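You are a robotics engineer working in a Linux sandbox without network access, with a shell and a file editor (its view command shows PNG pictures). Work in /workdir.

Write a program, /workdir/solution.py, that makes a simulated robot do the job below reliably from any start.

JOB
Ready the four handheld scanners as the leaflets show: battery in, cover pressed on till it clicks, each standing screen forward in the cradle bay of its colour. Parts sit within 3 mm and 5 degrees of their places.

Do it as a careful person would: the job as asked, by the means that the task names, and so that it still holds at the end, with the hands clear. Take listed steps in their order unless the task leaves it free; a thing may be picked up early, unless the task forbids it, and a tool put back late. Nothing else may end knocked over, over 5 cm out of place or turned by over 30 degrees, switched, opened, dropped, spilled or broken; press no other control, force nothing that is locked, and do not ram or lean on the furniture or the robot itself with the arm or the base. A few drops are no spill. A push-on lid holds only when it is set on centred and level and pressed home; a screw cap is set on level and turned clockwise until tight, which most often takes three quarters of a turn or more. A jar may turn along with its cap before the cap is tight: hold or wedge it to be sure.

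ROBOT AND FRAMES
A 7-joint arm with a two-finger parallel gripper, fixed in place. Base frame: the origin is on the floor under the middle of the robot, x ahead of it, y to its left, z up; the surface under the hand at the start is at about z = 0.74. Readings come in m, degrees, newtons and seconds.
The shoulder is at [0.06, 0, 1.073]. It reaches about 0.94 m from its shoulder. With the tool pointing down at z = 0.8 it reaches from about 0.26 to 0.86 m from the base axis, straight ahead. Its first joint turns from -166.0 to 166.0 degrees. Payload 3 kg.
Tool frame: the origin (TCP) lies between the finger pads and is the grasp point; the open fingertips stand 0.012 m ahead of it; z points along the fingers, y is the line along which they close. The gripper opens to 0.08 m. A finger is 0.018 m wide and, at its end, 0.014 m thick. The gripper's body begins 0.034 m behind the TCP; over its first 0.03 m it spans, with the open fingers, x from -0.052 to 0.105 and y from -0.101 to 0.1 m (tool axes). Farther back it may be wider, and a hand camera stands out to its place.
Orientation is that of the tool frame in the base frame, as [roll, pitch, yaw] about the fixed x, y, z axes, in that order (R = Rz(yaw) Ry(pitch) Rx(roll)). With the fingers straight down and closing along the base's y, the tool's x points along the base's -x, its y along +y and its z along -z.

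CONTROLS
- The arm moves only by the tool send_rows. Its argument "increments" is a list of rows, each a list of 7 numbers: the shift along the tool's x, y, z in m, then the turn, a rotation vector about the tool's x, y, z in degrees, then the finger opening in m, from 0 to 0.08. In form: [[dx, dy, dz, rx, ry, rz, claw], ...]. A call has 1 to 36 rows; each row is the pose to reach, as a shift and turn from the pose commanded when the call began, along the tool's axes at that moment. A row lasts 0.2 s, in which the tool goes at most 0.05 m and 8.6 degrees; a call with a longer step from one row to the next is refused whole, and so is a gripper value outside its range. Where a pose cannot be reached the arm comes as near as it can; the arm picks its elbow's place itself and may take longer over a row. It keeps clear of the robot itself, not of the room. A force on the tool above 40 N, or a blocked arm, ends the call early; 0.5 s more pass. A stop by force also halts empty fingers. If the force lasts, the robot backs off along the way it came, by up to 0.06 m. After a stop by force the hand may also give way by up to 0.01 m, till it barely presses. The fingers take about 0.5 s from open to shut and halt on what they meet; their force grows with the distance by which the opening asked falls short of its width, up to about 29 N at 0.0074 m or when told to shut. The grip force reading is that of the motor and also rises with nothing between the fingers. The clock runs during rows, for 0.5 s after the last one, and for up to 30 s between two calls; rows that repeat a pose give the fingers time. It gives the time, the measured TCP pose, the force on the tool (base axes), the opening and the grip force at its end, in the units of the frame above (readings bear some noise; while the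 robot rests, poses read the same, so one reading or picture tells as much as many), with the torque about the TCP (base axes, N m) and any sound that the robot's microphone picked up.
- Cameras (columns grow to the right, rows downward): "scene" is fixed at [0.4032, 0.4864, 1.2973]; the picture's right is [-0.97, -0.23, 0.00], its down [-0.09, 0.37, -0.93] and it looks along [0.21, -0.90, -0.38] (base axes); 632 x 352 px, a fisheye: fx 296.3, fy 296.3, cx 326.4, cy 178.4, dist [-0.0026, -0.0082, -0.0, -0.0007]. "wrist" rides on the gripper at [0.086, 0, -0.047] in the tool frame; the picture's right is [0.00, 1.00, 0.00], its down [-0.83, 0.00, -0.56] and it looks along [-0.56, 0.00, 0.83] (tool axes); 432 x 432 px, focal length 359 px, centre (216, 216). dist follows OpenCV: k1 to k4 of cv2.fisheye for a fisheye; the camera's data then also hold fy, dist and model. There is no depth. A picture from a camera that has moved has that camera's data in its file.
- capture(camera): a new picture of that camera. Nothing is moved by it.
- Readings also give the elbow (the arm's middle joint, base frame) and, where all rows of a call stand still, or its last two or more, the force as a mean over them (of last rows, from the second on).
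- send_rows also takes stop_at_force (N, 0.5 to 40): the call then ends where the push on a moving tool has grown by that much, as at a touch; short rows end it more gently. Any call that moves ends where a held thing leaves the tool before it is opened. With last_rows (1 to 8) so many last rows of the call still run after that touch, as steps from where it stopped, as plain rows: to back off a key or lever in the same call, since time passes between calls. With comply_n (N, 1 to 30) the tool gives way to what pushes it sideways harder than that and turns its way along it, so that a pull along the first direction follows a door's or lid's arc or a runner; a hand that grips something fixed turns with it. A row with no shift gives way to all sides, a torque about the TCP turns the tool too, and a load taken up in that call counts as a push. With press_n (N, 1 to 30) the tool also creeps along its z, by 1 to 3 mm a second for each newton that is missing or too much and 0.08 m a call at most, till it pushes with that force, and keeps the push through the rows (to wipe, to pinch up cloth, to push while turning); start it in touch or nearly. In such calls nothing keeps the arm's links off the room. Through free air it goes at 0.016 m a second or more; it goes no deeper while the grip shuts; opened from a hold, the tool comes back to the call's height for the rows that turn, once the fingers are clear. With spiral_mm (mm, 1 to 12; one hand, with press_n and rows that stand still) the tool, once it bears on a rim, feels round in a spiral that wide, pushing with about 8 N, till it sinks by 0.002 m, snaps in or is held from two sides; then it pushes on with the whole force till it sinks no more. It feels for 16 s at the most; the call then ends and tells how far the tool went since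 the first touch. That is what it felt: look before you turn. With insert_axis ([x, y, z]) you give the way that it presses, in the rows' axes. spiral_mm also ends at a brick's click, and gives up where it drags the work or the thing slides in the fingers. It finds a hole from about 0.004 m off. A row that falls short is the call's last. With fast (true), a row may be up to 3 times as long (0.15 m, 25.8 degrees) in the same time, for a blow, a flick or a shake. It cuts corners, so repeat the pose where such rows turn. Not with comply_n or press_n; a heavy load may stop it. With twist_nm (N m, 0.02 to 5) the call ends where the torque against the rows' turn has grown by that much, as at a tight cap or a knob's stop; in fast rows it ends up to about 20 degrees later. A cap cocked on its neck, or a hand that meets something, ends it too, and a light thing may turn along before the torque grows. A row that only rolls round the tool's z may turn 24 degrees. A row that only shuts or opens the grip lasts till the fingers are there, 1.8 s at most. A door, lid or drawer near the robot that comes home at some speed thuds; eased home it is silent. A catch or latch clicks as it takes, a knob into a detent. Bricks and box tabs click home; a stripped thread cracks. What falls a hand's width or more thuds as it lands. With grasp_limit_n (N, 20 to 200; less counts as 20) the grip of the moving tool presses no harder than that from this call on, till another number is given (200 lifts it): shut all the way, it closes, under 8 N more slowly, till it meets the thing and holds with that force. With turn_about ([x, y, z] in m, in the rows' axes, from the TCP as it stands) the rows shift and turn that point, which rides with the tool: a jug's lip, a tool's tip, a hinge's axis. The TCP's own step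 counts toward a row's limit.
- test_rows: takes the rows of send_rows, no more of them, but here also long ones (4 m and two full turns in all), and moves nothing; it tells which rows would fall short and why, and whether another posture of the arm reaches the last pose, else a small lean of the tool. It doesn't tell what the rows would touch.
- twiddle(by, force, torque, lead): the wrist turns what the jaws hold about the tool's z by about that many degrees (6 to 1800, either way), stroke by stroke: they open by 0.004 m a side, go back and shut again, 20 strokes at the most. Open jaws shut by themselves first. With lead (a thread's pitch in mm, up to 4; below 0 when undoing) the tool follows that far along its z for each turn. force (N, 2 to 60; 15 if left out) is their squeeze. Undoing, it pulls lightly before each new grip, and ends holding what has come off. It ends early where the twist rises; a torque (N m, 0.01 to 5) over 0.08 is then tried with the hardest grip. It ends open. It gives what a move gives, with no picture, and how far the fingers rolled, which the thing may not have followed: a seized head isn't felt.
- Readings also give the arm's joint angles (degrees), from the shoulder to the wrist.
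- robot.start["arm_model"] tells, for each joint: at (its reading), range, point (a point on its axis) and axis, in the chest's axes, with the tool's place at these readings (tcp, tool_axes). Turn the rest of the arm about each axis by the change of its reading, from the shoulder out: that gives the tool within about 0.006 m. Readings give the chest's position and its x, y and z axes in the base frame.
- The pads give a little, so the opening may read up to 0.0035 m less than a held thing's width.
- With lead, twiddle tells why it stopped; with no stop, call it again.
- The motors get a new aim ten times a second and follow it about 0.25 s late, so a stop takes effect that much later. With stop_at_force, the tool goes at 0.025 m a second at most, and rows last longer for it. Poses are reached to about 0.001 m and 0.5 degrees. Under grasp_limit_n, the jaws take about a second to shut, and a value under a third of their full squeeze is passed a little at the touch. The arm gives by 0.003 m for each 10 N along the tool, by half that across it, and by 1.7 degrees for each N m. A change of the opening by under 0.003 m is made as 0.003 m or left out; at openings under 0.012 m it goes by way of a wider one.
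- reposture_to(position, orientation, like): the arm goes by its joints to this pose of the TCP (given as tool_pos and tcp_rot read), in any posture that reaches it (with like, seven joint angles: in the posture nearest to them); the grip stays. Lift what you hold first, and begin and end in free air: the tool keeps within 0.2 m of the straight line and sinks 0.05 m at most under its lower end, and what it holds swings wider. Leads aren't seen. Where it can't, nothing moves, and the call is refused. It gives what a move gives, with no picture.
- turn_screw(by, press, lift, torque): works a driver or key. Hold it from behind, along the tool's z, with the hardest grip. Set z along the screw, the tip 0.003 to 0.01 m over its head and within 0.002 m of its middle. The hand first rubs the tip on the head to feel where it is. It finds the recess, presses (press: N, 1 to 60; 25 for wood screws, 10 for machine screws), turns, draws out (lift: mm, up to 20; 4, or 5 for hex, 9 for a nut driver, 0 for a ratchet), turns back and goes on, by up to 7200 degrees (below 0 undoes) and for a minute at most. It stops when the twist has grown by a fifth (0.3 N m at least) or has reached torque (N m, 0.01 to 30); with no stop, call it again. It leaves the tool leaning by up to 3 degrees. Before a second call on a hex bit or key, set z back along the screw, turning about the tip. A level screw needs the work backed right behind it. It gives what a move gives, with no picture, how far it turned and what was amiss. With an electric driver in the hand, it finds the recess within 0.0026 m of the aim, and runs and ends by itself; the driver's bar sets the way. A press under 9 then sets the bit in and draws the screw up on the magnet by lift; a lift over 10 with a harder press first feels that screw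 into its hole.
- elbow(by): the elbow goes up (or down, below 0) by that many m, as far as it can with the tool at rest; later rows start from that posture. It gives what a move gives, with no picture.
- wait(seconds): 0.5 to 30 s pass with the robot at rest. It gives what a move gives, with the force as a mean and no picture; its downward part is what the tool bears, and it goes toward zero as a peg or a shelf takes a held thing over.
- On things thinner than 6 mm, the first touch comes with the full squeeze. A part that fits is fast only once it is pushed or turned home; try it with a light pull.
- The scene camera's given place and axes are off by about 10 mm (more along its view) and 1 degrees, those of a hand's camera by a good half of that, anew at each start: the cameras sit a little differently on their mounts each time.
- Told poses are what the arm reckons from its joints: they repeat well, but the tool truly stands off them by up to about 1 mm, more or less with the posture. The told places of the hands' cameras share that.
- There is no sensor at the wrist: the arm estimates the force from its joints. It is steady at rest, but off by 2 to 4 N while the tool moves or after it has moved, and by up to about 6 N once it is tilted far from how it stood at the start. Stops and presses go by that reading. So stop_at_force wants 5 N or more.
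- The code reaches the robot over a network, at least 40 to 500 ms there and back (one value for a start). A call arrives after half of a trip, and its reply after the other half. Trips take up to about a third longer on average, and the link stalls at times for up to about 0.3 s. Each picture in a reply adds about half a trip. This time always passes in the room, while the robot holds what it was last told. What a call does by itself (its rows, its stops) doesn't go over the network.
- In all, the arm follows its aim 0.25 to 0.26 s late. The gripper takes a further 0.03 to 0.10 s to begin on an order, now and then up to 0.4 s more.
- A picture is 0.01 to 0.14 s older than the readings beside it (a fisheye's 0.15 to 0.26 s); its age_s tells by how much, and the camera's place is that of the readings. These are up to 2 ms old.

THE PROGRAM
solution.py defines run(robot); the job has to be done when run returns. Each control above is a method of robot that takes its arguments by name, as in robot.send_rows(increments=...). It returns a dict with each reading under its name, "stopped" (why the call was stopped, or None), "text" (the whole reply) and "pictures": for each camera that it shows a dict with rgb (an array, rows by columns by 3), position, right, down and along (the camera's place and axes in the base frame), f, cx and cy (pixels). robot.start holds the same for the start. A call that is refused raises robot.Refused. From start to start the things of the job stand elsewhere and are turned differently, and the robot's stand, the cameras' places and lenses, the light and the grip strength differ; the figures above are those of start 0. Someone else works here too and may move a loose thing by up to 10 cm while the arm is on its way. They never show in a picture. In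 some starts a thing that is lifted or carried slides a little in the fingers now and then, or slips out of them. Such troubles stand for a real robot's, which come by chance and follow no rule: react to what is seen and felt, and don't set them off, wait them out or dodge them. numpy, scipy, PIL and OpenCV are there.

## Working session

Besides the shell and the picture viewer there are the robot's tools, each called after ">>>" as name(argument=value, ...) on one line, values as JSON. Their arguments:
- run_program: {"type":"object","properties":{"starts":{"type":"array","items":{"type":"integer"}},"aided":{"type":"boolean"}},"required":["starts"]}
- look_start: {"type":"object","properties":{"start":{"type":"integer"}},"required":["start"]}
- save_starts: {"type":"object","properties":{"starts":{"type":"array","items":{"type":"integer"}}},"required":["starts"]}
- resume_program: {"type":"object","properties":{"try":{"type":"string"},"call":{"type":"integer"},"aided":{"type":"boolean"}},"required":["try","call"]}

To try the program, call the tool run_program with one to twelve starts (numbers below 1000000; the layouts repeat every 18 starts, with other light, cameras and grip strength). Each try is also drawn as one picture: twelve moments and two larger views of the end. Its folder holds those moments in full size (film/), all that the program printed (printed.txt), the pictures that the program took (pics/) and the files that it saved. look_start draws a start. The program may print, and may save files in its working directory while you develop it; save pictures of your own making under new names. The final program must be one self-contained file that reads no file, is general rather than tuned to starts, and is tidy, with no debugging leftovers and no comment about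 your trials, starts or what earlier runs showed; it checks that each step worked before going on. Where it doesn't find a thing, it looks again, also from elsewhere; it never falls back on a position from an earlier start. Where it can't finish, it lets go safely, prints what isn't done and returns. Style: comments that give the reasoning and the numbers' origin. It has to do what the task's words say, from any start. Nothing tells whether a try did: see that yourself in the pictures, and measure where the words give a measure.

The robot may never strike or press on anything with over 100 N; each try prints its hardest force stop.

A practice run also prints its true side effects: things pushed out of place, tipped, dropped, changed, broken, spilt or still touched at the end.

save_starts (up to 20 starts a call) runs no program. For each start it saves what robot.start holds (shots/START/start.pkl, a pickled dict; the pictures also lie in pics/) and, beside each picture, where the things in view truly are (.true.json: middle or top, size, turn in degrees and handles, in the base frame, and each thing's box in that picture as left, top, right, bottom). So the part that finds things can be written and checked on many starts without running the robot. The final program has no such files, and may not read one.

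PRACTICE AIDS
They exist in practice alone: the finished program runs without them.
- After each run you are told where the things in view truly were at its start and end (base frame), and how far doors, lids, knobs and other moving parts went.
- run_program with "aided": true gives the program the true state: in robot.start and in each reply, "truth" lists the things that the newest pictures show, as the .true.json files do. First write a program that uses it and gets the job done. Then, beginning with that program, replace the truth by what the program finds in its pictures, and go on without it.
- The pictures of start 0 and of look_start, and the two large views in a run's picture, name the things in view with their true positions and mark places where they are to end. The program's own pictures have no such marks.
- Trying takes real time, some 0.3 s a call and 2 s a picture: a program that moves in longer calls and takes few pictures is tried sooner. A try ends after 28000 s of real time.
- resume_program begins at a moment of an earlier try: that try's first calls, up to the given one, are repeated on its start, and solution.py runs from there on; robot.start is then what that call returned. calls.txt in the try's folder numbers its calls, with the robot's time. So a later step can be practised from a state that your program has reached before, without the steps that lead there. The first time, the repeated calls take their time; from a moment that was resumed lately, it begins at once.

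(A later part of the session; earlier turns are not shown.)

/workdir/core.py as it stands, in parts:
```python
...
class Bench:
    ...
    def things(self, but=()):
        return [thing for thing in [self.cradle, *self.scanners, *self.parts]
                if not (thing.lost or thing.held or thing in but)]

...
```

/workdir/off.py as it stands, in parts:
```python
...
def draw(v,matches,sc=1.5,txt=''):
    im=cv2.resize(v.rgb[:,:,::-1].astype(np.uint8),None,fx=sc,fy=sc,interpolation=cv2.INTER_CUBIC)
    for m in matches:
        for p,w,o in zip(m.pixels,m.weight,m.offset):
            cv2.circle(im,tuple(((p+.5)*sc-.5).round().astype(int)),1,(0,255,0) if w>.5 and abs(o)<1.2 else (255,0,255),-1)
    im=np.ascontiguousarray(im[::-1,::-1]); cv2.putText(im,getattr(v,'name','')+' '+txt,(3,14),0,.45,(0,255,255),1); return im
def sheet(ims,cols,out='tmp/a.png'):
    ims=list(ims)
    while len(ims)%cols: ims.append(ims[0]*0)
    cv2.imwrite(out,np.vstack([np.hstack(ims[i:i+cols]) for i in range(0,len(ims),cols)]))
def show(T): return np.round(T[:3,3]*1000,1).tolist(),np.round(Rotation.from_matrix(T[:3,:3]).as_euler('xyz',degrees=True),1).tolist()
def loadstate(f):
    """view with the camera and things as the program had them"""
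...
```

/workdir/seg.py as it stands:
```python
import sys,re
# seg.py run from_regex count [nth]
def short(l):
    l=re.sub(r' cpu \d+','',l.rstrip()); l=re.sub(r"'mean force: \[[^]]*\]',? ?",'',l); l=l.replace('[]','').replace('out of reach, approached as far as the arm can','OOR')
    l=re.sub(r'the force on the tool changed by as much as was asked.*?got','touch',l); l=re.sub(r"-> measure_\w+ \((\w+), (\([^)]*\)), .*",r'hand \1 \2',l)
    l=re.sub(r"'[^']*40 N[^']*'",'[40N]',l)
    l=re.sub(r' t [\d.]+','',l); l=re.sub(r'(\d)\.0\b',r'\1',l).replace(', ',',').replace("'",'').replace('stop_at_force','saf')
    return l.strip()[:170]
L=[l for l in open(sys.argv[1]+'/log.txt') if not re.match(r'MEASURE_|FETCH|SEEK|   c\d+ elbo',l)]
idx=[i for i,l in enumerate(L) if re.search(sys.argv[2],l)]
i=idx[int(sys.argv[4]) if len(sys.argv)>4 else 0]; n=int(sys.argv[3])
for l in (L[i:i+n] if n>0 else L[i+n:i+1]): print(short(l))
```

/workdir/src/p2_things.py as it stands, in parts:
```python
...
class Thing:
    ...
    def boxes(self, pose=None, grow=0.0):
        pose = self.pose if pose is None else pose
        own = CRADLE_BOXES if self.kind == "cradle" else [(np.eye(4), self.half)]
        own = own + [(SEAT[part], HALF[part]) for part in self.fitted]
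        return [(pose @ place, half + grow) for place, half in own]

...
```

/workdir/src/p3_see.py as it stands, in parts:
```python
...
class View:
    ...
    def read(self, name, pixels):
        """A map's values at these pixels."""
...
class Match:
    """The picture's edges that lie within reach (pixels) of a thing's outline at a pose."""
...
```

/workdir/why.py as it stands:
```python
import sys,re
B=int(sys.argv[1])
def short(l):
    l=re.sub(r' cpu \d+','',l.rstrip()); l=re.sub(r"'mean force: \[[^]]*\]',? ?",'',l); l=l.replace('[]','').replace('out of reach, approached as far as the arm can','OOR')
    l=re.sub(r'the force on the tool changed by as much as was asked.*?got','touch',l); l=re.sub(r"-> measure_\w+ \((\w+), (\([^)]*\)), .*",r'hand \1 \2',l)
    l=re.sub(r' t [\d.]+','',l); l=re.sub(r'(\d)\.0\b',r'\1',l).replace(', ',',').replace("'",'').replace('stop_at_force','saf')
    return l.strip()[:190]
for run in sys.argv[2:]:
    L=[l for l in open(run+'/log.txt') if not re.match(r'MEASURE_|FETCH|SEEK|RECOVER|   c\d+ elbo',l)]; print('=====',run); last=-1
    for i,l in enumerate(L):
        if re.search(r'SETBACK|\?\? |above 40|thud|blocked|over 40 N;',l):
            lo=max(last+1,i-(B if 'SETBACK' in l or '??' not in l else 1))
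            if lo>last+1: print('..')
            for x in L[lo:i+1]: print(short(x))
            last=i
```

>>> run_program(starts=[1,3,4,6,9,10,11,12,13,17], aided=true)

```text
start 1: the program ran to its end; ended at 769 s after 368 calls; force stops 0; side effects: none; picture: runs/018_start1/film.png
truly, at the start (base frame, m): yellow handheld scanner middle [0.593, -0.097, 0.752], turned 91.0 degrees; blue battery middle [0.479, 0.349, 0.748], turned -165.0 degrees; red handheld scanner middle [0.65, 0.147, 0.752], turned -98.0 degrees; blue battery middle [0.473, 0.1, 0.748], turned 12.0 degrees; green handheld scanner middle [0.567, -0.213, 0.752], turned 103.0 degrees; blue battery middle [0.795, 0.23, 0.748], turned -29.0 degrees; white handheld scanner middle [0.53, -0.009, 0.752], turned -81.0 degrees; blue battery middle [0.626, 0.383, 0.748], turned -124.0 degrees; black battery cover middle [0.592, -0.48, 0.746], turned 96.0 degrees; black battery cover middle [0.533, -0.371, 0.746], turned -6.0 degrees; black battery cover middle [0.731, -0.318, 0.746], turned -152.0 degrees; black battery cover middle [0.715, -0.501, 0.746], turned -47.0 degrees
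truly, at the end (base frame, m): yellow handheld scanner middle [0.78, 0.082, 0.831], turned 90.0 degrees; red handheld scanner middle [0.781, -0.006, 0.831], turned 90.0 degrees; green handheld scanner middle [0.78, -0.094, 0.831], turned 90.0 degrees; white handheld scanner middle [0.781, -0.182, 0.831], turned 90.0 degrees; black battery cover middle [0.799, 0.082, 0.835], turned 90.0 degrees
Setback: the battery slipped out of the fingers.
Setback: the battery has slid in the fingers.
Setback: the cover slipped out of the fingers.
Setback: the red scanner slipped out of the fingers.
Not done: the red scanner (not in its bay).
Not done: the green scanner (not in its bay).

start 3: the program ran to its end; ended at 938 s after 497 calls; force stops 0; side effects: none; picture: runs/018_start3/film.png
truly, at the start (base frame, m): yellow handheld scanner middle [0.468, -0.126, 0.752], turned -167.0 degrees; blue battery middle [0.728, 0.393, 0.748], turned -173.0 degrees; red handheld scanner middle [0.449, 0.383, 0.752], turned 112.0 degrees; blue battery middle [0.715, 0.524, 0.748], turned 150.0 degrees; green handheld scanner middle [0.636, 0.008, 0.752], turned 90.0 degrees; blue battery middle [0.513, 0.521, 0.748], turned 179.0 degrees; white handheld scanner middle [0.608, 0.127, 0.752], turned -2.0 degrees; blue battery middle [0.566, 0.336, 0.748], turned 1.0 degrees; black battery cover middle [0.679, -0.091, 0.746], turned 153.0 degrees; black battery cover middle [0.686, -0.288, 0.746], turned 13.0 degrees; black battery cover middle [0.503, 0.046, 0.746], turned 136.0 degrees; black battery cover middle [0.775, -0.167, 0.746], turned -91.0 degrees
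truly, at the end (base frame, m): yellow handheld scanner middle [0.78, 0.281, 0.831], turned 90.0 degrees; red handheld scanner middle [0.78, 0.193, 0.831], turned 90.0 degrees; blue battery middle [0.606, 0.131, 0.764], turned 177.0 degrees; green handheld scanner middle [0.781, 0.106, 0.831], turned 90.0 degrees; white handheld scanner middle [0.606, 0.128, 0.752], turned -3.0 degrees; black battery cover middle [0.51, 0.22, 0.746], turned 161.0 degrees; black battery cover middle [0.799, 0.194, 0.835], turned 90.0 degrees; black battery cover middle [0.799, 0.281, 0.835], turned 90.0 degrees; black battery cover middle [0.799, 0.106, 0.835], turned -90.0 degrees
Setback: the battery slipped out of the fingers.
Setback: the cover slipped out of the fingers.
Setback: the cover does not go onto the white scanner.
Setback: the cover does not go onto the white scanner.
Setback: the cover does not go onto the white scanner.
Setback: the cover does not go onto the white scanner.
Setback: the cover does not go onto the white scanner.
Setback: the cover does not go onto the white scanner.
Setback: the green scanner slipped out of the fingers.
Setback: the yellow scanner slipped out of the fingers.
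Not done: the red scanner (not in its bay).
Not done: the white scanner (no cover, not in its bay).

start 4: the program ran to its end; ended at 1346 s after 794 calls; force stops 0; side effects: none; picture: runs/018_start4/film.png
truly, at the start (base frame, m): yellow handheld scanner middle [0.543, 0.414, 0.752], turned 112.0 degrees; blue battery middle [0.346, 0.575, 0.748], turned -80.0 degrees; red handheld scanner middle [0.38, 0.738, 0.752], turned -25.0 degrees; blue battery middle [0.288, 0.424, 0.748], turned 160.0 degrees; green handheld scanner middle [0.713, 0.323, 0.752], turned 124.0 degrees; blue battery middle [0.252, 0.654, 0.748], turned 156.0 degrees; white handheld scanner middle [0.433, 0.524, 0.752], turned 151.0 degrees; blue battery middle [0.167, 0.725, 0.748], turned 19.0 degrees; black battery cover middle [0.421, 0.234, 0.746], turned 88.0 degrees; black battery cover middle [0.646, 0.21, 0.746], turned 45.0 degrees; black battery cover middle [0.372, 0.326, 0.746], turned 45.0 degrees; black battery cover middle [0.816, 0.16, 0.746], turned 56.0 degrees
truly, at the end (base frame, m): yellow handheld scanner middle [0.601, 0.423, 0.774], turned 99.0 degrees; red handheld scanner middle [0.556, 0.617, 0.831], turned 135.0 degrees; green handheld scanner middle [0.618, 0.555, 0.831], turned 135.0 degrees; white handheld scanner middle [0.577, 0.308, 0.768], turned 95.0 degrees; black battery cover middle [0.58, 0.327, 0.768], turned 5.0 degrees
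Setback: the battery slipped out of the fingers.
Setback: the cover slipped out of the fingers.
Setback: the yellow scanner slipped out of the fingers.
Setback: the white scanner slipped out of the fingers.
Not done: the yellow scanner (not in its bay).
Not done: the red scanner (not in its bay).
Not done: the white scanner (not in its bay).

start 6: the program ran to its end; ended at 827 s after 438 calls; force stops 0; side effects: none; picture: runs/018_start6/film.png
truly, at the start (base frame, m): yellow handheld scanner middle [0.624, 0.066, 0.752], turned 91.0 degrees; blue battery middle [0.498, 0.069, 0.748], turned 159.0 degrees; red handheld scanner middle [0.464, 0.287, 0.752], turned 95.0 degrees; blue battery middle [0.475, 0.199, 0.748], turned 71.0 degrees; green handheld scanner middle [0.611, -0.026, 0.752], turned 76.0 degrees; blue battery middle [0.572, 0.376, 0.748], turned -42.0 degrees; white handheld scanner middle [0.633, 0.167, 0.752], turned 91.0 degrees; blue battery middle [0.532, 0.473, 0.748], turned -174.0 degrees; black battery cover middle [0.512, -0.188, 0.746], turned -56.0 degrees; black battery cover middle [0.606, -0.15, 0.746], turned 3.0 degrees; black battery cover middle [0.693, -0.349, 0.746], turned 166.0 degrees; black battery cover middle [0.693, -0.153, 0.746], turned 155.0 degrees
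truly, at the end (base frame, m): yellow handheld scanner middle [0.624, 0.066, 0.752], turned 91.0 degrees; blue battery middle [0.62, 0.067, 0.764], turned 91.0 degrees; red handheld scanner middle [0.78, 0.144, 0.831], turned 90.0 degrees; green handheld scanner middle [0.611, -0.025, 0.752], turned 76.0 degrees; blue battery middle [0.608, -0.025, 0.764], turned -105.0 degrees; white handheld scanner middle [0.781, -0.032, 0.831], turned 90.0 degrees; black battery cover middle [0.628, 0.011, 0.763], turned 77.0 degrees; black battery cover middle [0.693, -0.349, 0.746], turned 166.0 degrees
Setback: the battery slipped out of the fingers.
Setback: the cover slipped out of the fingers.
Setback: the cover is no longer where it was.
Setback: the cover is no longer where it was.
Setback: the cover is no longer where it was.
Setback: the cover is no longer where it was.
Setback: the cover is no longer where it was.
Setback: the cover does not go onto the green scanner.
Setback: the fingers met something beside the green scanner.
Setback: the cover is no longer where it was.
Setback: the cover is no longer where it was.
Setback: the cover is no longer where it was.
Setback: the cover is no longer where it was.
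Setback: the red scanner slipped out of the fingers.
Setback: the white scanner slipped out of the fingers.
Not done: the yellow scanner (no cover, not in its bay).
Not done: the green scanner (no cover, not in its bay).

start 9: the program ran to its end; ended at 592 s after 325 calls; force stops 0; side effects: none; picture: runs/018_start9/film.png
truly, at the start (base frame, m): yellow handheld scanner middle [0.616, 0.34, 0.752], turned 151.0 degrees; blue battery middle [0.41, 0.346, 0.748], turned 27.0 degrees; red handheld scanner middle [0.535, 0.206, 0.752], turned -85.0 degrees; blue battery middle [0.689, 0.192, 0.748], turned -147.0 degrees; green handheld scanner middle [0.499, -0.084, 0.752], turned -152.0 degrees; blue battery middle [0.743, 0.522, 0.748], turned 7.0 degrees; white handheld scanner middle [0.634, 0.047, 0.752], turned 95.0 degrees; blue battery middle [0.772, 0.311, 0.748], turned 143.0 degrees; black battery cover middle [0.615, -0.331, 0.746], turned 160.0 degrees; black battery cover middle [0.511, -0.332, 0.746], turned -171.0 degrees; black battery cover middle [0.704, -0.213, 0.746], turned -36.0 degrees; black battery cover middle [0.721, -0.378, 0.746], turned -143.0 degrees
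truly, at the end (base frame, m): yellow handheld scanner middle [0.78, 0.181, 0.831], turned 90.0 degrees; red handheld scanner middle [0.78, 0.093, 0.831], turned 90.0 degrees; green handheld scanner middle [0.781, 0.006, 0.831], turned 90.0 degrees; white handheld scanner middle [0.78, -0.083, 0.831], turned 90.0 degrees; black battery cover middle [0.798, 0.181, 0.835], turned 90.0 degrees
Setback: the battery slipped out of the fingers.
Setback: the cover slipped out of the fingers.
Setback: the yellow scanner slipped out of the fingers.
Not done: the red scanner (not in its bay).

start 10: the program ran to its end; ended at 642 s after 340 calls; force stops 0; side effects: none; picture: runs/018_start10/film.png
truly, at the start (base frame, m): yellow handheld scanner middle [0.633, 0.006, 0.752], turned 79.0 degrees; blue battery middle [0.681, 0.33, 0.748], turned 87.0 degrees; red handheld scanner middle [0.566, 0.238, 0.752], turned -24.0 degrees; blue battery middle [0.786, 0.394, 0.748], turned -33.0 degrees; green handheld scanner middle [0.685, -0.295, 0.752], turned 0.0 degrees; blue battery middle [0.448, 0.329, 0.748], turned -119.0 degrees; white handheld scanner middle [0.551, 0.106, 0.752], turned -88.0 degrees; blue battery middle [0.644, 0.486, 0.748], turned 85.0 degrees; black battery cover middle [0.479, -0.024, 0.746], turned -79.0 degrees; black battery cover middle [0.6, -0.344, 0.746], turned 145.0 degrees; black battery cover middle [0.788, -0.252, 0.746], turned -137.0 degrees; black battery cover middle [0.482, -0.11, 0.746], turned -11.0 degrees
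truly, at the end (base frame, m): yellow handheld scanner middle [0.78, 0.182, 0.831], turned 89.0 degrees; red handheld scanner middle [0.78, 0.094, 0.831], turned 90.0 degrees; blue battery middle [0.557, 0.106, 0.764], turned -88.0 degrees; green handheld scanner middle [0.78, 0.007, 0.831], turned 91.0 degrees; white handheld scanner middle [0.552, 0.106, 0.752], turned -88.0 degrees; black battery cover middle [0.517, -0.011, 0.746], turned -96.0 degrees; black battery cover middle [0.798, 0.182, 0.835], turned -91.0 degrees
Setback: the battery slipped out of the fingers.
Setback: the cover slipped out of the fingers.
Setback: no cover can be reached.
Setback: the cover is no longer where it was.
Setback: the cover is no longer where it was.
Setback: the cover is no longer where it was.
Setback: the cover is no longer where it was.
Setback: the cover is no longer where it was.
Setback: the red scanner slipped out of the fingers.
Setback: the yellow scanner slipped out of the fingers.
Not done: the white scanner (no cover, not in its bay).

start 11: the program ran to its end; ended at 575 s after 316 calls; force stops 0; side effects: none; picture: runs/018_start11/film.png
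truly, at the start (base frame, m): yellow handheld scanner middle [0.627, -0.052, 0.752], turned 93.0 degrees; blue battery middle [0.447, 0.206, 0.748], turned -175.0 degrees; red handheld scanner middle [0.593, 0.164, 0.752], turned 56.0 degrees; blue battery middle [0.762, 0.326, 0.748], turned 179.0 degrees; green handheld scanner middle [0.624, -0.128, 0.752], turned 89.0 degrees; blue battery middle [0.688, 0.353, 0.748], turned 113.0 degrees; white handheld scanner middle [0.512, 0.055, 0.752], turned 89.0 degrees; blue battery middle [0.443, 0.336, 0.748], turned 99.0 degrees; black battery cover middle [0.615, -0.209, 0.746], turned 109.0 degrees; black battery cover middle [0.48, -0.341, 0.746], turned -155.0 degrees; black battery cover middle [0.754, -0.284, 0.746], turned 67.0 degrees; black battery cover middle [0.708, -0.4, 0.746], turned 16.0 degrees
truly, at the end (base frame, m): yellow handheld scanner middle [0.781, 0.132, 0.831], turned 90.0 degrees; red handheld scanner middle [0.78, 0.043, 0.831], turned 90.0 degrees; green handheld scanner middle [0.779, -0.045, 0.831], turned 90.0 degrees; white handheld scanner middle [0.78, -0.133, 0.831], turned 90.0 degrees; black battery cover middle [0.799, -0.133, 0.835], turned 90.0 degrees
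Setback: the cover slipped out of the fingers.

start 12: the program ran to its end; ended at 723 s after 419 calls; force stops 0; side effects: none; picture: runs/018_start12/film.png
truly, at the start (base frame, m): yellow handheld scanner middle [0.534, 0.012, 0.752], turned -97.0 degrees; blue battery middle [0.677, 0.298, 0.748], turned -150.0 degrees; red handheld scanner middle [0.625, 0.179, 0.752], turned 89.0 degrees; blue battery middle [0.562, 0.351, 0.748], turned 7.0 degrees; green handheld scanner middle [0.743, -0.188, 0.752], turned 72.0 degrees; blue battery middle [0.64, 0.44, 0.748], turned -160.0 degrees; white handheld scanner middle [0.616, 0.098, 0.752], turned 91.0 degrees; blue battery middle [0.79, 0.343, 0.748], turned 51.0 degrees; black battery cover middle [0.534, -0.343, 0.746], turned -25.0 degrees; black battery cover middle [0.574, -0.236, 0.746], turned -36.0 degrees; black battery cover middle [0.399, -0.028, 0.746], turned 69.0 degrees; black battery cover middle [0.676, -0.335, 0.746], turned -21.0 degrees
truly, at the end (base frame, m): yellow handheld scanner middle [0.78, 0.182, 0.831], turned 90.0 degrees; blue battery middle [0.607, 0.2, 0.764], turned 93.0 degrees; red handheld scanner middle [0.611, 0.2, 0.752], turned 93.0 degrees; green handheld scanner middle [0.781, 0.007, 0.831], turned 90.0 degrees; white handheld scanner middle [0.78, -0.082, 0.831], turned 90.0 degrees; black battery cover middle [0.638, 0.154, 0.758], turned 93.0 degrees
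Setback: the battery slipped out of the fingers.
Setback: the cover slipped out of the fingers.
Setback: the fingers met something beside the red scanner.
Setback: the red scanner slipped out of the fingers.
Setback: the cover is no longer where it was.
Setback: the cover is no longer where it was.
Setback: the cover is no longer where it was.
Setback: the green scanner slipped out of the fingers.
Setback: the fingers met something beside the white scanner.
Setback: the fingers met something beside the white scanner.
Setback: the fingers met something beside the white scanner.
Setback: the fingers met something beside the white scanner.
Setback: the fingers met something beside the white scanner.
Setback: the fingers met something beside the white scanner.
Not done: the red scanner (no cover, not in its bay).

start 13: the program ran to its end; ended at 870 s after 525 calls; force stops 0; side effects: none; picture: runs/018_start13/film.png
truly, at the start (base frame, m): yellow handheld scanner middle [0.607, -0.044, 0.752], turned 101.0 degrees; blue battery middle [0.631, 0.214, 0.748], turned 86.0 degrees; red handheld scanner middle [0.604, 0.061, 0.752], turned 78.0 degrees; blue battery middle [0.777, 0.336, 0.748], turned -85.0 degrees; green handheld scanner middle [0.614, -0.157, 0.752], turned 105.0 degrees; blue battery middle [0.771, 0.242, 0.748], turned -34.0 degrees; white handheld scanner middle [0.42, 0.177, 0.752], turned -42.0 degrees; blue battery middle [0.581, 0.391, 0.748], turned 62.0 degrees; black battery cover middle [0.628, -0.313, 0.746], turned -102.0 degrees; black battery cover middle [0.478, -0.287, 0.746], turned 22.0 degrees; black battery cover middle [0.759, -0.264, 0.746], turned 106.0 degrees; black battery cover middle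 [0.785, -0.379, 0.746], turned -18.0 degrees
truly, at the end (base frame, m): yellow handheld scanner middle [0.78, 0.132, 0.831], turned 90.0 degrees; red handheld scanner middle [0.78, 0.043, 0.831], turned 90.0 degrees; green handheld scanner middle [0.78, -0.044, 0.831], turned 90.0 degrees; white handheld scanner middle [0.78, -0.132, 0.831], turned 90.0 degrees
Setback: the battery slipped out of the fingers.
Setback: the battery slipped out of the fingers.
Setback: the fingers did not get the cover.
Setback: the cover slipped out of the fingers.
Setback: the yellow scanner slipped out of the fingers.
Setback: the yellow scanner slipped out of the fingers.
Setback: the yellow scanner slipped out of the fingers.

start 17: the program ran to its end; ended at 1447 s after 786 calls; force stops 0; side effects: none; picture: runs/018_start17/film.png
truly, at the start (base frame, m): yellow handheld scanner middle [0.628, -0.091, 0.752], turned 94.0 degrees; blue battery middle [0.47, -0.019, 0.748], turned 44.0 degrees; red handheld scanner middle [0.5, 0.166, 0.752], turned -11.0 degrees; blue battery middle [0.403, 0.186, 0.748], turned 178.0 degrees; green handheld scanner middle [0.628, -0.23, 0.752], turned 44.0 degrees; blue battery middle [0.65, 0.141, 0.748], turned -173.0 degrees; white handheld scanner middle [0.625, 0.008, 0.752], turned 85.0 degrees; blue battery middle [0.612, 0.35, 0.748], turned 101.0 degrees; black battery cover middle [0.451, -0.169, 0.746], turned -80.0 degrees; black battery cover middle [0.474, -0.394, 0.746], turned -13.0 degrees; black battery cover middle [0.609, -0.358, 0.746], turned 68.0 degrees
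truly, at the end (base frame, m): yellow handheld scanner middle [0.587, -0.118, 0.752], turned 109.0 degrees; red handheld scanner middle [0.78, -0.006, 0.831], turned 90.0 degrees; green handheld scanner middle [0.78, -0.095, 0.831], turned 90.0 degrees; white handheld scanner middle [0.78, -0.182, 0.831], turned 90.0 degrees; black battery cover middle [0.799, -0.183, 0.835], turned 90.0 degrees; black battery cover middle [0.583, -0.119, 0.77], turned -71.0 degrees; black battery cover middle [0.799, -0.095, 0.835], turned 90.0 degrees
Setback: the fingers did not get the battery.
Setback: the battery slipped out of the fingers.
Setback: the battery slipped out of the fingers.
Setback: the battery slipped out of the fingers.
Setback: the battery is no longer where it was.
Setback: the cover slipped out of the fingers.
Setback: the cover slipped out of the fingers.
Setback: the yellow scanner slipped out of the fingers.
Setback: the red scanner slipped out of the fingers.
Setback: the fingers met something beside the green scanner.
Not done: the yellow scanner (not in its bay).
```

```bash
cd /workdir; for s in 1 3 4 9 11; do echo == $s; tail -n 8 runs/018_start$s/log.txt | grep 'in_berth' | cut -c1-150; done; echo; python3 why.py 4 runs/018_start3 | grep -v '^LOOK\|^\.\.' | sed -n 1,45p
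```

```text
== 1
    fit in_berth yellow scanner q 0.82 seen 0.80 d ([-0.5, -0.8, 2.1], [-1.0, -1.1, -0.5]) ('T', 'yellow ha', [0.5, 0.2, 0.2], 90.0, 90)
    fit in_berth red scanner q 0.79 seen 0.79 d ([-0.7, -0.1, 3.4], [-1.9, -0.9, -0.2]) ('T', 'red handh', [1.1, -0.5, -0.1], 90.0, 90)
    fit in_berth green scanner q 0.70 seen 0.79 d ([-0.3, -0.4, 3.0], [0.4, -0.4, 0.0]) ('T', 'green han', [2.1, -0.2, 0.3], 90.0, 90)
    fit in_berth white scanner q 0.67 seen 0.82 d ([0.3, -1.1, 2.2], [2.3, -0.6, 0.5]) ('T', 'white han', [0.6, 0.5, 1.0], 90.0, 90)
== 3
    fit in_berth green scanner q 0.99 seen 0.85 d ([1.1, 0.2, 0.5], [-0.0, 0.4, -0.2]) ('T', 'green han', [0.2, -1.0, 1.2], 90.0, 90)
    fit in_berth yellow scanner q 0.60 seen 0.82 d ([0.2, 1.1, 0.3], [-1.6, -1.2, -1.1]) ('T', 'yellow ha', [0.3, -0.9, 0.3], 90.0, 90)
    fit in_berth red scanner q 0.69 seen 0.81 d ([-1.6, -0.7, 3.7], [-0.9, -1.1, -0.9]) ('T', 'red handh', [4.0, 0.9, -1.5], 90.0, 90)
    fit in_berth green scanner q 0.78 seen 0.81 d ([0.7, 0.3, 1.4], [-1.5, -0.5, -0.4]) ('T', 'green han', [1.1, -1.0, 0.8], 90.0, 90)
== 4
    fit in_berth red scanner q 0.81 seen 0.78 d ([-2.0, -0.6, 3.0], [-0.4, -0.2, -0.3]) ('T', 'red handh', [2.0, 1.3, -2.0], 135.0, 90)
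    fit in_berth green scanner q 0.80 seen 0.79 d ([0.0, -0.2, 0.8], [1.4, 0.2, -0.2]) ('T', 'green han', [1.1, -0.6, 0.1], 135.0, 90)
== 9
    fit in_berth yellow scanner q 0.68 seen 0.82 d ([0.7, 0.7, -0.4], [-1.7, -0.8, -0.6]) ('T', 'yellow ha', [-1.4, 0.0, 1.0], 90.0, 90)
    fit in_berth red scanner q 0.84 seen 0.79 d ([-1.3, -0.6, 3.5], [-0.7, -0.7, -0.2]) ('T', 'red handh', [2.6, 1.3, -1.0], 90.0, 90)
    fit in_berth green scanner q 0.78 seen 0.81 d ([0.4, -0.3, 1.5], [1.9, -0.2, -0.0]) ('T', 'green han', [-0.3, 0.0, 0.8], 90.0, 90)
    fit in_berth white scanner q 0.69 seen 0.82 d ([0.8, -0.1, 0.3], [2.6, -0.7, 0.2]) ('T', 'white han', [-0.3, 0.8, 1.2], 90.0, 90)
== 11
    fit in_berth yellow scanner q 0.70 seen 0.82 d ([1.0, 0.3, -0.5], [-0.4, -0.3, -0.1]) ('T', 'yellow ha', [0.3, 0.4, 1.9], 90.0, 90)
    fit in_berth red scanner q 0.83 seen 0.81 d ([0.7, 0.3, 0.5], [-0.0, 0.8, 0.3]) ('T', 'red handh', [1.7, 1.5, 1.7], 90.0, 90)
    fit in_berth green scanner q 0.71 seen 0.79 d ([-0.4, 0.2, 0.1], [0.9, -0.0, 0.2]) ('T', 'green han', [1.8, 1.5, 0.6], 90.0, 90)
    fit in_berth white scanner q 0.72 seen 0.82 d ([0.3, 0.0, -0.6], [1.3, 0.1, 0.3]) ('T', 'white han', [-0.5, 1.7, 1.3], 90.0, 90)

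===== runs/018_start3
!! INJECT drop battery 9 of 18
c43 send 9  [570.2,56.4,820] F [-0.6,-0.1,-0.7] o 0.0372 24.8 q [0,21,6,134,-5,26,-87]
c44 send 2  [570.3,56.8,820] F [-0.4,0.1,0.2] o 0.0442 0.1 q [0,21,6,134,-5,26,-87]
c45 send 2  [570.3,56.8,820] F [-0.4,0.1,0.3] o 0 18.2 q [0,21,6,134,-5,26,-87]
!! SETBACK the battery slipped out of the fingers
?? HELD battery truly off by [-0.8,0.5,2.8] tilt 23 vs 5
!! INJECT drop cover 9 of 18
c156 send 9  [607.4,195.3,816.8] F [0.6,1.2,-0.4] o 0.046 25.2 q [22,29,-2,120,1,31,-23]
c157 send 2  [607.5,195.3,816.7] F [0.3,1.3,-0.6] o 0.052 0.1 q [21,29,-2,120,1,31,-23]
c158 send 2  [607.5,195.4,816.7] F [0.3,1.3,-0.5] o 0 18 q [21,29,-2,120,1,31,-23]
!! SETBACK the cover slipped out of the fingers
?? HELD cover truly off by [-0.8,0.1,1.4] tilt 180 vs 0
?? HELD cover truly off by [-1.1,0.1,0.1] tilt 180 vs 0
?? HELD cover truly off by [-0.6,0.6,-0] tilt 180 vs 0
?? HELD cover truly off by [-0.6,-0.3,0.6] tilt 180 vs 0
-> lower [-0.3,0.2,-0.1] [0.1,-0.2]
c235 send 2  [509.2,219.4,754.4] F [-0.3,0.2,0.7] o 0.0578 0 q [16,30,8,134,-13,16,-36]
c236 send 4  [508.9,219.1,834.1] F [-0.7,-0.3,-0.9] o 0.0578 0.1 q [12,17,12,137,-8,26,-39]
!! SETBACK the cover does not go onto the white scanner
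?? HELD cover truly off by [-1.3,0.2,-0.5] tilt 180 vs 0
?? HELD cover truly off by [-1,0.6,-0.9] tilt 180 vs 0
?? HELD cover truly off by [-1.1,0.2,1.1] tilt 180 vs 0
-> lower [-0.4,-0.2,-0.3] [-0,-0.1]
c262 send 2  [509,219,754.5] F [0.7,0.7,1.9] o 0.0578 0 q [15,30,8,134,-15,17,-34]
c263 send 4  [508.6,219.8,834.6] F [0.5,0.4,-0.5] o 0.0578 0 q [11,17,14,137,-10,26,-38]
!! SETBACK the cover does not go onto the white scanner
?? HELD cover truly off by [-0.3,-0.5,-0.3] tilt 180 vs 0
?? HELD cover truly off by [-1,0.1,-0.2] tilt 180 vs 0
?? HELD cover truly off by [-0.9,0,-0.1] tilt 180 vs 0
-> lower [0.4,-0.3,0.6] [-0.1,0.3]
c289 send 2  [509.7,218.9,755.4] F [-0.1,-0.8,0.5] o 0.0578 0 q [14,30,10,134,-16,17,-34]
c290 send 4  [509.7,218.9,835.5] F [-0.4,0.1,0.4] o 0.0578 0.1 q [9,18,16,137,-10,26,-38]
!! SETBACK the cover does not go onto the white scanner
?? HELD cover truly off by [-1.4,-0.5,0.2] tilt 180 vs 0
?? HELD cover truly off by [-0.2,0.5,0.4] tilt 180 vs 0
?? HELD cover truly off by [-1.8,-0.6,-0.4] tilt 180 vs 0
-> lower [-0.4,0.1,-0.1] [-0.1,-0]
c316 send 2  [509,219.3,754.8] F [-1.1,0.1,2] o 0.0578 0.1 q [13,30,10,134,-17,17,-33]
c317 send 4  [508.6,219.7,835] F [0.5,0.6,-1.8] o 0.0578 0 q [8,18,16,137,-11,26,-37]
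!! SETBACK the cover does not go onto the white scanner
?? HELD cover truly off by [-1,0.1,0.1] tilt 180 vs 0
?? HELD cover truly off by [-1,0.5,0.6] tilt 179 vs 0
?? HELD cover truly off by [-0.7,-0.1,0.3] tilt 180 vs 0
-> lower [0.4,0.8,0.1] [-0.1,0.1]
```

```bash
cd /workdir; for f in $(grep -l 'left the tool' runs/0*/log.txt); do echo == $f; grep -B2 'left the tool' $f | sed -e 's/ t [0-9.]*//; s/q \[[^]]*\]//; s/; the commanded.*//' | cut -c1-170; done
```

```text
== runs/015_start5/log.txt
  -> reach_for ([0.748, 70.38, 0.762, -14.536, 0.0], (0.052), (0.038))
   c95 send 2  [311.0, 705.3, 762.6] F [0.1, -0.6, 1.6] o 0.0372 32.8  
   c96 send 4  [311.1, 705.5, 820.3] F [-1.1, -1.1, 0.5] o 0.0 25.6  ['stopped in row 4: the held thing left the tool
== runs/015_start7/log.txt
   c128 send 4  [267.4, 740.3, 820.8] F [-0.1, 0.9, -1.5] o 0.0374 22.8  
LINE_UP green scanner battery cpu 13
   c129 send 18  [346.8, 684.6, 820.9] F [0.3, -0.3, -1.5] o 0.0 16.7  ['stopped in row 3: the held thing left the tool
--
  -> reach_for ([0.834, 77.654, 0.759, -15.488, 18.0], (0.07200000000000001), (0.058))
   c151 send 2  [239.2, 815.3, 758.9] F [0.1, -1.5, 2.5] o 0.0576 23.3  
   c152 send 4  [239.7, 814.7, 816.3] F [-0.2, -1.5, -0.9] o 0.0 17.0  ['stopped in row 4: the held thing left the tool
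--
   c294 send 2  [557.1, 242.4, 755.5] F [0.1, -0.4, -0.5] o 0.0589 0.1  ['mean force: [-0.09, -0.49, -0.55]']
   c295 send 2  [557.0, 242.4, 755.5] F [-0.1, -0.6, -0.7] o 0.056 4.7  ['mean force: [-0.08, -0.51, -0.58]']
   c296 send 19  [547.9, 237.6, 805.6] F [0.1, -0.4, -1.1] o 0.0531 0.1  ['stopped in row 6: the held thing left the tool
== runs/017_start20/log.txt
  -> reach_for ([0.541, 86.105, 0.762, -0.353, 0.0], (0.052), (0.038))
   c94 send 2  [96.5, 539.1, 762.3] F [-0.5, -1.8, 0.5] o 0.0371 40.0  
   c95 send 4  [96.3, 538.6, 820.2] F [1.9, -1.5, 0.2] o 0.0 30.9  ['stopped in row 4: the held thing left the tool
--
   c256 send 2  [403.0, 227.4, 754.3] F [0.8, -3.0, 0.1] o 0.059 0.1  
   c257 send 2  [403.0, 227.4, 754.3] F [0.5, -3.2, 0.5] o 0.056 8.0  
   c258 send 19  [411.1, 227.9, 797.5] F [0.5, -2.0, -0.9] o 0.054 0.1  ['stopped in row 5: the held thing left the tool
== runs/018_start13/log.txt
   c114 send 4  [776.3, 335.9, 814.7] F [0.2, 0.4, 0.5] o 0.0376 24.3  
SET_DOWN cpu 18
   c115 send 11  [633.3, 243.3, 815.2] F [0.8, -0.4, 2.1] o 0.0 17.8  ['stopped in row 6: the held thing left the tool
--
   c402 send 2  [549.3, -68.3, 753.9] F [1.4, 0.0, 1.3] o 0.0591 0.1  
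   c403 send 2  [549.3, -68.3, 753.9] F [1.1, 0.3, 1.2] o 0.0561 7.6  
   c404 send 19  [558.2, -68.3, 800.4] F [-0.4, 0.4, 1.4] o 0.0538 0.1  ['stopped in row 6: the held thing left the tool
== runs/018_start17/log.txt
  -> reach_for ([0.606, 13.342, 0.763, 84.132, 0.0], (0.052), (0.038))
   c101 send 2  [649.7, 140.1, 763.1] F [0.2, 1.6, 0.5] o 0.037 42.2  
   c102 send 4  [649.0, 139.5, 821.5] F [-0.4, 1.9, 0.4] o 0.0 30.3  ['stopped in row 4: the held thing left the tool
--
LINE_UP green scanner battery cpu 34
   c170 elbo 0 {'by': 0.3} [611.6, 348.7, 820.1] F [1.1, -0.1, -2.2] o 0.037 42.2  ['out of reach, approached as far as the arm can: row 1']
   c171 send 21  [655.1, 224.7, 819.5] F [-0.3, 1.5, -1.6] o 0.0 32.5  ['stopped in row 4: the held thing left the tool
--
  -> reach_for ([0.572, -43.831, 0.756, -59.225, 0.0], (0.06), (0.046))
   c290 send 2  [472.6, -395.8, 754.9] F [0.8, 2.0, 3.7] o 0.0456 41.9  
   c291 send 4  [472.0, -395.9, 812.6] F [-0.5, 1.2, -0.9] o 0.0 32.3  ['stopped in row 4: the held thing left the tool
```

```bash
cd /workdir; python3 seg.py runs/018_start6 'SETBACK the cover slipped' 60 | grep -v '^c[0-9]\|^SET_DOWN' | head -40; echo; python3 seg.py runs/018_start10 'SETBACK the cover slipped' 70 | grep -v '^c[0-9]\|^SET_DOWN' | head -50
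```

```text
!! SETBACK the cover slipped out of the fingers
RECOVER
LOOK v036 c125
-> seek
FIT yellow scanner cover
SHIFT cover
REACH_FOR cover
LOOK v037 c127
fit contradicted yellow scanner q 0.73 seen 0.78 d ([0.5,0.7,0.2],[0,0,-0.5]) (T,yellow ha,[-1.6,-0.1,0.6],91,0)
fit contradicted cover q 0.17 seen 0.95 d ([5.6,-2.1,-4.5],[-8.6,-1.8,3.3]) (T,blue batt,[-52.3,-5.4,5],92,0)
!! SETBACK the cover is no longer where it was
RECOVER
LOOK v038 c130
LOOK v039 c132
LOOK v040 c134
LOOK v041 c136
LOOK v042 c138
LOOK v043 c140
LOOK v044 c142
LOOK v045 c144
LOOK v046 c146
LOOK v047 c149
LOOK v048 c151
LOOK v049 c153
LOOK v050 c155
LOOK v051 c157
LOOK v052 c159
-> seek
FIT yellow scanner cover
SHIFT cover
REACH_FOR cover
LOOK v053 c162
fit contradicted cover q 0.49 seen 1.00 d ([-1.9,-5.7,-3.1],[7,1,4.2]) (T,blue batt,[-60.5,-17.9,20.5],92,0)
!! SETBACK the cover is no longer where it was
RECOVER

!! SETBACK the cover slipped out of the fingers
RECOVER
LOOK v042 c150
-> seek
FIT yellow scanner cover
REACH_FOR cover
LOOK v043 c152
fit contradicted cover q 0.45 seen 0.93 d ([-3.5,1.5,0.2],[0,0,3.1]) (T,black bat,[0.3,1.4,-11.6],-97,23)
-> lower [0.7,-0.3,-0.1] [-0.13,0.1]
-> reach_for ([0.437,-14.681,0.755,94.909,0],(0.06),(0.046))
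LINE_UP yellow scanner cover
LOOK v044 c158
hand True ([-0.5,0.9,7.9],[-180,0,-180])
fit measure_scanner yellow scanner q 0.72 seen 0.55 d ([0,1.3,0.3],[0,0,-0.3]) (T,yellow ha,[0.9,0.5,0.9],79,0)
-> lower [-0.2,0.1,2.6] [-0.09,-0]
LOOK v045 c161
fit measure_scanner yellow scanner q 0.70 seen 0.30 d ([-0.4,-0.4,-0.2],[0,0,0.3]) (T,yellow ha,[0.3,0.8,0.7],79,0)
CHECK_SEAT yellow scanner cover
LOOK v046 c167
fit measure_scanner yellow scanner q 0.81 seen 0.58 d ([-0.8,1.4,0.4],[0,0,-0.4]) (T,yellow ha,[0.8,0.3,1.1],79,0)
fit check_seat cover q 1.00 seen 1.00 d ([0.5,-0.1,0.2],[0.5,-0.1,0.3]) (T,black bat,[0.7,0.2,1.8],-100,0)
FIT red scanner cover
REACH_FOR cover
LOOK v047 c170
-> lower [-0.4,-0.9,-0.1] [0.1,-0.1]
-> reach_for ([0.641,-32.53,0.755,88.23,0],(0.06),(0.046))
LINE_UP red scanner cover
LOOK v048 c176
hand True ([-0.4,-0.2,8],[180,0,180])
fit measure_scanner red scanner q 0.81 seen 0.38 d ([0.5,0.3,-0.1],[0,0,-0]) (T,red handh,[1,1.1,0.6],-24,0)
-> lower [0.4,0,3.4] [-0.11,-0.1]
LOOK v049 c179
fit measure_scanner red scanner q 0.77 seen 0.25 d ([1.1,-0.3,-0],[0,0,0.3]) (T,red handh,[-0.2,1,0.6],-24,0)
CHECK_SEAT red scanner cover
LOOK v050 c184
fit measure_scanner red scanner q 0.97 seen 0.46 d ([-0.7,-0.9,0.2],[0,0,-0.4]) (T,red handh,[1.3,0,0.8],-24,0)
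fit check_seat cover q 1.00 seen 1.00 d ([-0.2,0.1,0.2],[-0.6,0,0.3]) (T,black bat,[0.5,-0.7,1.5],156,0)
FIT green scanner cover
```

```bash
cd /workdir; cat > tmp/show.py <<'E'
exec(open('/workdir/off.py').read())
# show.py scale cols run/view ... : believed things drawn, truth of odd things listed
ims=[]
for a in sys.argv[3:]:
    v,b=loadstate('runs/'+a+'.pkl'); ms=[]
    for t in b.things():
        if t.kind!='cradle' and t.name!=v.heldname:
            try: ms.append(Match(v,t,t.pose,2.5,b.boxes([t])))
            except Exception as e: print(e)
    print(a,[(t['name'][:14],np.round(np.array(t['centre'])*1000).astype(int).tolist(),t.get('yaw'),t['tilt']) for t in v.truth if t['tilt']>2 or ('cover' in t['name'] and abs(t['centre'][2]-.746)>.002 and abs(t['centre'][2]-.770)>.002)])
    v.name=a; ims.append(draw(v,ms,float(sys.argv[1])))
sheet(ims,int(sys.argv[2]))
E
python3 tmp/show.py 1.0 3 018_start6/v036 018_start6/v037 018_start6/v053 018_start10/v042 018_start10/v043 018_start10/v056; grep -n 'SETBACK\|LOOK' runs/018_start10/log.txt | grep -B1 SETBACK | head -20;  grep -n 'SETBACK\|LOOK' runs/018_start12/log.txt | grep -B1 SETBACK | head -30
```

```text
018_start6/v036 [('black battery ', [625, 10, 763], 75.0, 90)]
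018_start6/v037 [('black battery ', [625, 10, 763], 75.0, 90)]
018_start6/v053 [('black battery ', [625, 10, 763], 75.0, 90)]
018_start10/v042 [('black battery ', [526, -12, 759], -97.0, 23)]
018_start10/v043 [('black battery ', [526, -12, 759], -97.0, 23)]
018_start10/v056 [('black battery ', [525, -11, 758], -97.0, 22), ('black battery ', [687, -291, 772], -179.0, 1)]
119:  LOOK v025 c73
132:!! SETBACK the battery slipped out of the fingers
--
249:  LOOK v041 c140
261:!! SETBACK the cover slipped out of the fingers
--
386:  LOOK v057 c213
392:!! SETBACK no cover can be reached
--
407:  LOOK v059 c219
410:!! SETBACK the cover is no longer where it was
--
425:  LOOK v061 c225
427:!! SETBACK the cover is no longer where it was
--
441:  LOOK v063 c230
443:!! SETBACK the cover is no longer where it was
--
470:  LOOK v072 c249
472:!! SETBACK the cover is no longer where it was
173:  LOOK v043 c112
185:!! SETBACK the battery slipped out of the fingers
--
262:  LOOK v053 c156
274:!! SETBACK the cover slipped out of the fingers
--
292:  LOOK v056 c170
298:!! SETBACK the fingers met something beside the red scanner
--
312:  LOOK v058 c179
325:!! SETBACK the red scanner slipped out of the fingers
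--
356:  LOOK v067 c205
358:!! SETBACK the cover is no longer where it was
--
373:  LOOK v069 c211
376:!! SETBACK the cover is no longer where it was
--
405:  LOOK v078 c230
407:!! SETBACK the cover is no longer where it was
--
482:  LOOK v087 c268
494:!! SETBACK the green scanner slipped out of the fingers
--
522:  LOOK v096 c294
528:!! SETBACK the fingers met something beside the white scanner
538:  LOOK v097 c301
544:!! SETBACK the fingers met something beside the white scanner
554:  LOOK v098 c308
560:!! SETBACK the fingers met something beside the white scanner
```

View /workdir/tmp/a.png

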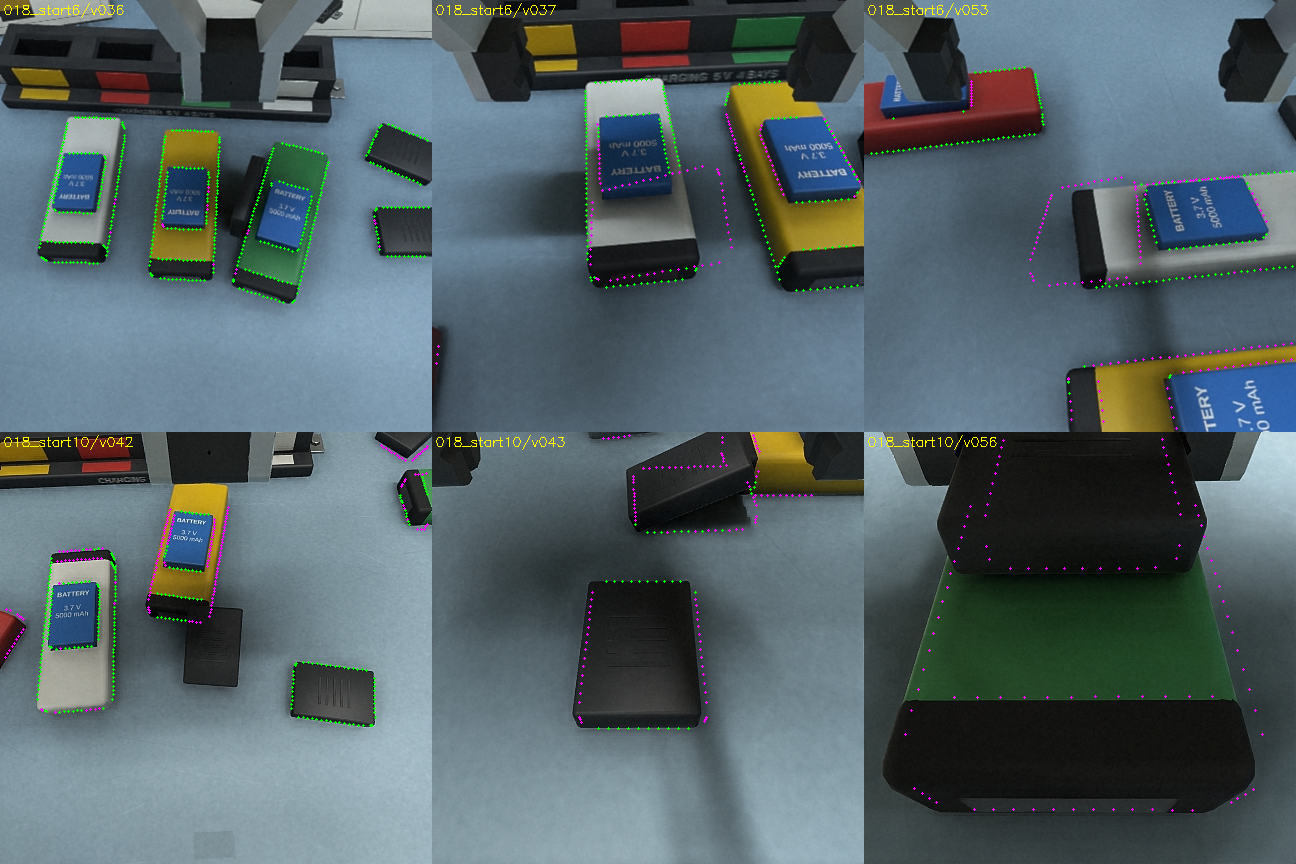

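```bash
cd /workdir; for s in 4 17 12; do echo == $s; grep  'SETBACK\|LOOK\|INJECT\|^DOCK' runs/018_start$s/log.txt | awk '/LOOK/{last=$2; if(f){printf "%s ",$2; f=0}; next}{printf "\n%s | after %s: next ",substr($0,1,60),last; f=1}' | grep -v '^DOCK' | tail -12; echo; done
```

```text
== 4

!! INJECT drop battery 9 of 9 | after v015: next 
!! SETBACK the battery slipped out of the fingers | after v015: next v016 
!! INJECT drop cover 1 of 8 | after v039: next 
!! SETBACK the cover slipped out of the fingers | after v039: next v040 
!! INJECT drop yellow scanner 3 of 12 | after v058: next 
!! SETBACK the yellow scanner slipped out of the fingers | after v058: next v059 
!! INJECT drop white scanner 9 of 15 | after v178: next 
!! SETBACK the white scanner slipped out of the fingers | after v178: next v179 

== 17
!! INJECT drop battery 11 of 12 | after v036: next 
!! SETBACK the battery slipped out of the fingers | after v036: next v037 
!! SETBACK the battery slipped out of the fingers | after v056: next v057 
!! SETBACK the battery is no longer where it was | after v072: next v073 
!! SETBACK the cover slipped out of the fingers | after v100: next v101 
!! INJECT drop cover 5 of 6 | after v106: next 
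!! SETBACK the cover slipped out of the fingers | after v106: next v107 
!! INJECT drop yellow scanner 2 of 10 | after v120: next 
!! SETBACK the yellow scanner slipped out of the fingers | after v120: next v121 
!! INJECT drop red scanner 3 of 14 | after v232: next 
!! SETBACK the red scanner slipped out of the fingers | after v232: next v233 
!! SETBACK the fingers met something beside the green scanne | after v260: next v261 

== 12
!! SETBACK the red scanner slipped out of the fingers | after v058: next v059 
!! SETBACK the cover is no longer where it was | after v067: next v068 
!! SETBACK the cover is no longer where it was | after v069: next v070 
!! SETBACK the cover is no longer where it was | after v078: next v079 
!! INJECT drop green scanner 2 of 6 | after v087: next 
!! SETBACK the green scanner slipped out of the fingers | after v087: next v088 
!! SETBACK the fingers met something beside the white scanne | after v096: next v097 
!! SETBACK the fingers met something beside the white scanne | after v097: next v098 
!! SETBACK the fingers met something beside the white scanne | after v098: next v099 
!! SETBACK the fingers met something beside the white scanne | after v099: next v100 
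!! SETBACK the fingers met something beside the white scanne | after v100: next v101 
!! SETBACK the fingers met something beside the white scanne | after v101: next 
```

```bash
cd /workdir; python3 tmp/show.py 1.0 3 018_start4/v059 018_start4/v179 018_start17/v121 018_start12/v054 018_start12/v056 018_start12/v097 | cut -c1-330; python3 seg.py runs/018_start12 'beside the white' -9 0; python3 seg.py runs/018_start17 'beside the green' -7 0
```

```text
018_start4/v059 [('yellow handhel', [546, 442, 815], 114.0, 90), ('blue battery', [557, 448, 818], 114.0, 91), ('black battery ', [563, 449, 819], -66.0, 90)]
018_start4/v179 [('yellow handhel', [601, 423, 774], 99.0, 162), ('blue battery', [565, 626, 834], 135.0, 91), ('red handheld s', [556, 617, 831], 135.0, 90), ('blue battery', [609, 424, 763], 99.0, 162), ('green handheld', [618, 555, 831], 135.0, 90), ('blue battery', [628, 564, 834], 135.0, 91), ('white handheld', [577, 308, 7
018_start17/v121 [('yellow handhel', [627, -96, 815], 94.0, 90), ('blue battery', [640, -96, 818], 94.0, 91), ('black battery ', [646, -95, 819], -86.0, 90)]
018_start12/v054 [('black battery ', [631, 124, 777], -78.0, 10)]
018_start12/v056 [('black battery ', [631, 124, 777], -78.0, 10)]
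018_start12/v097 [('black battery ', [639, 151, 758], 93.0, 146)]
REACH_FOR white scanner
SET_DOWN
c293 send 20  [633,99.7,837] F [-1.7,-0.9,-0.6] o 0.08 0 q [-6,31,16,112,-9,49,14]
LOOK v096 c294
c295 send 2  [633,99.8,837] F [-2,-0.5,-0.7] o 0.069 0.1 q [-6,31,16,112,-9,48,15]
c296 send 17 {saf: 7} [620.8,98.9,765.6] F [0.2,-1.8,2.2] o 0.069 0 q [-6,38,15,113,-12,40,17] ["stopped in row 17: touch"]
c297 send 2  [620.4,99.1,766.2] F [0.7,-0.7,-0.1] o 0.069 0.1 q [-6,38,15,113,-12,41,17]
c298 send 3 {saf: 7} [620.7,99.5,765.5] F [0,-1.7,1.2] o 0.069 0 q [-6,38,15,113,-12,40,17] ["stopped in row 3: touch"]
-> lower [1.9,0.6,6.4] [-0.17,0.2]
!! SETBACK the fingers met something beside the white scanner
LOOK v260 c724
fit in_berth yellow scanner q 0.00 seen 0.00 d ([0,0,0],[0,0,0]) (T,red handh,[-1.1,86.1,1.1],90,90)
c725 send 2  [548.5,-200.5,834.4] F [-0.2,1.8,0] o 0.0698 0.1 q [-23,20,1,132,0,28,0]
c726 send 17 {saf: 7} [548.6,-200.6,788.7] F [-1,2.6,0.1] o 0.0698 0.1 q [-23,27,0,131,0,22,-1] ["stopped in row 11: touch"]
c727 send 2  [548.4,-200.5,791] F [-0.9,2.3,-1.3] o 0.0698 0.1 q [-23,26,0,131,0,23,0]
c728 send 9 {saf: 7} [548.4,-200.6,788.9] F [-1.5,2.2,1.7] o 0.0698 0.1 q [-23,27,0,130,0,23,-1] ["stopped in row 2: touch"]
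-> lower [-0.2,-0.6,34.1] [0.08,-0.1]
!! SETBACK the fingers met something beside the green scanner
```

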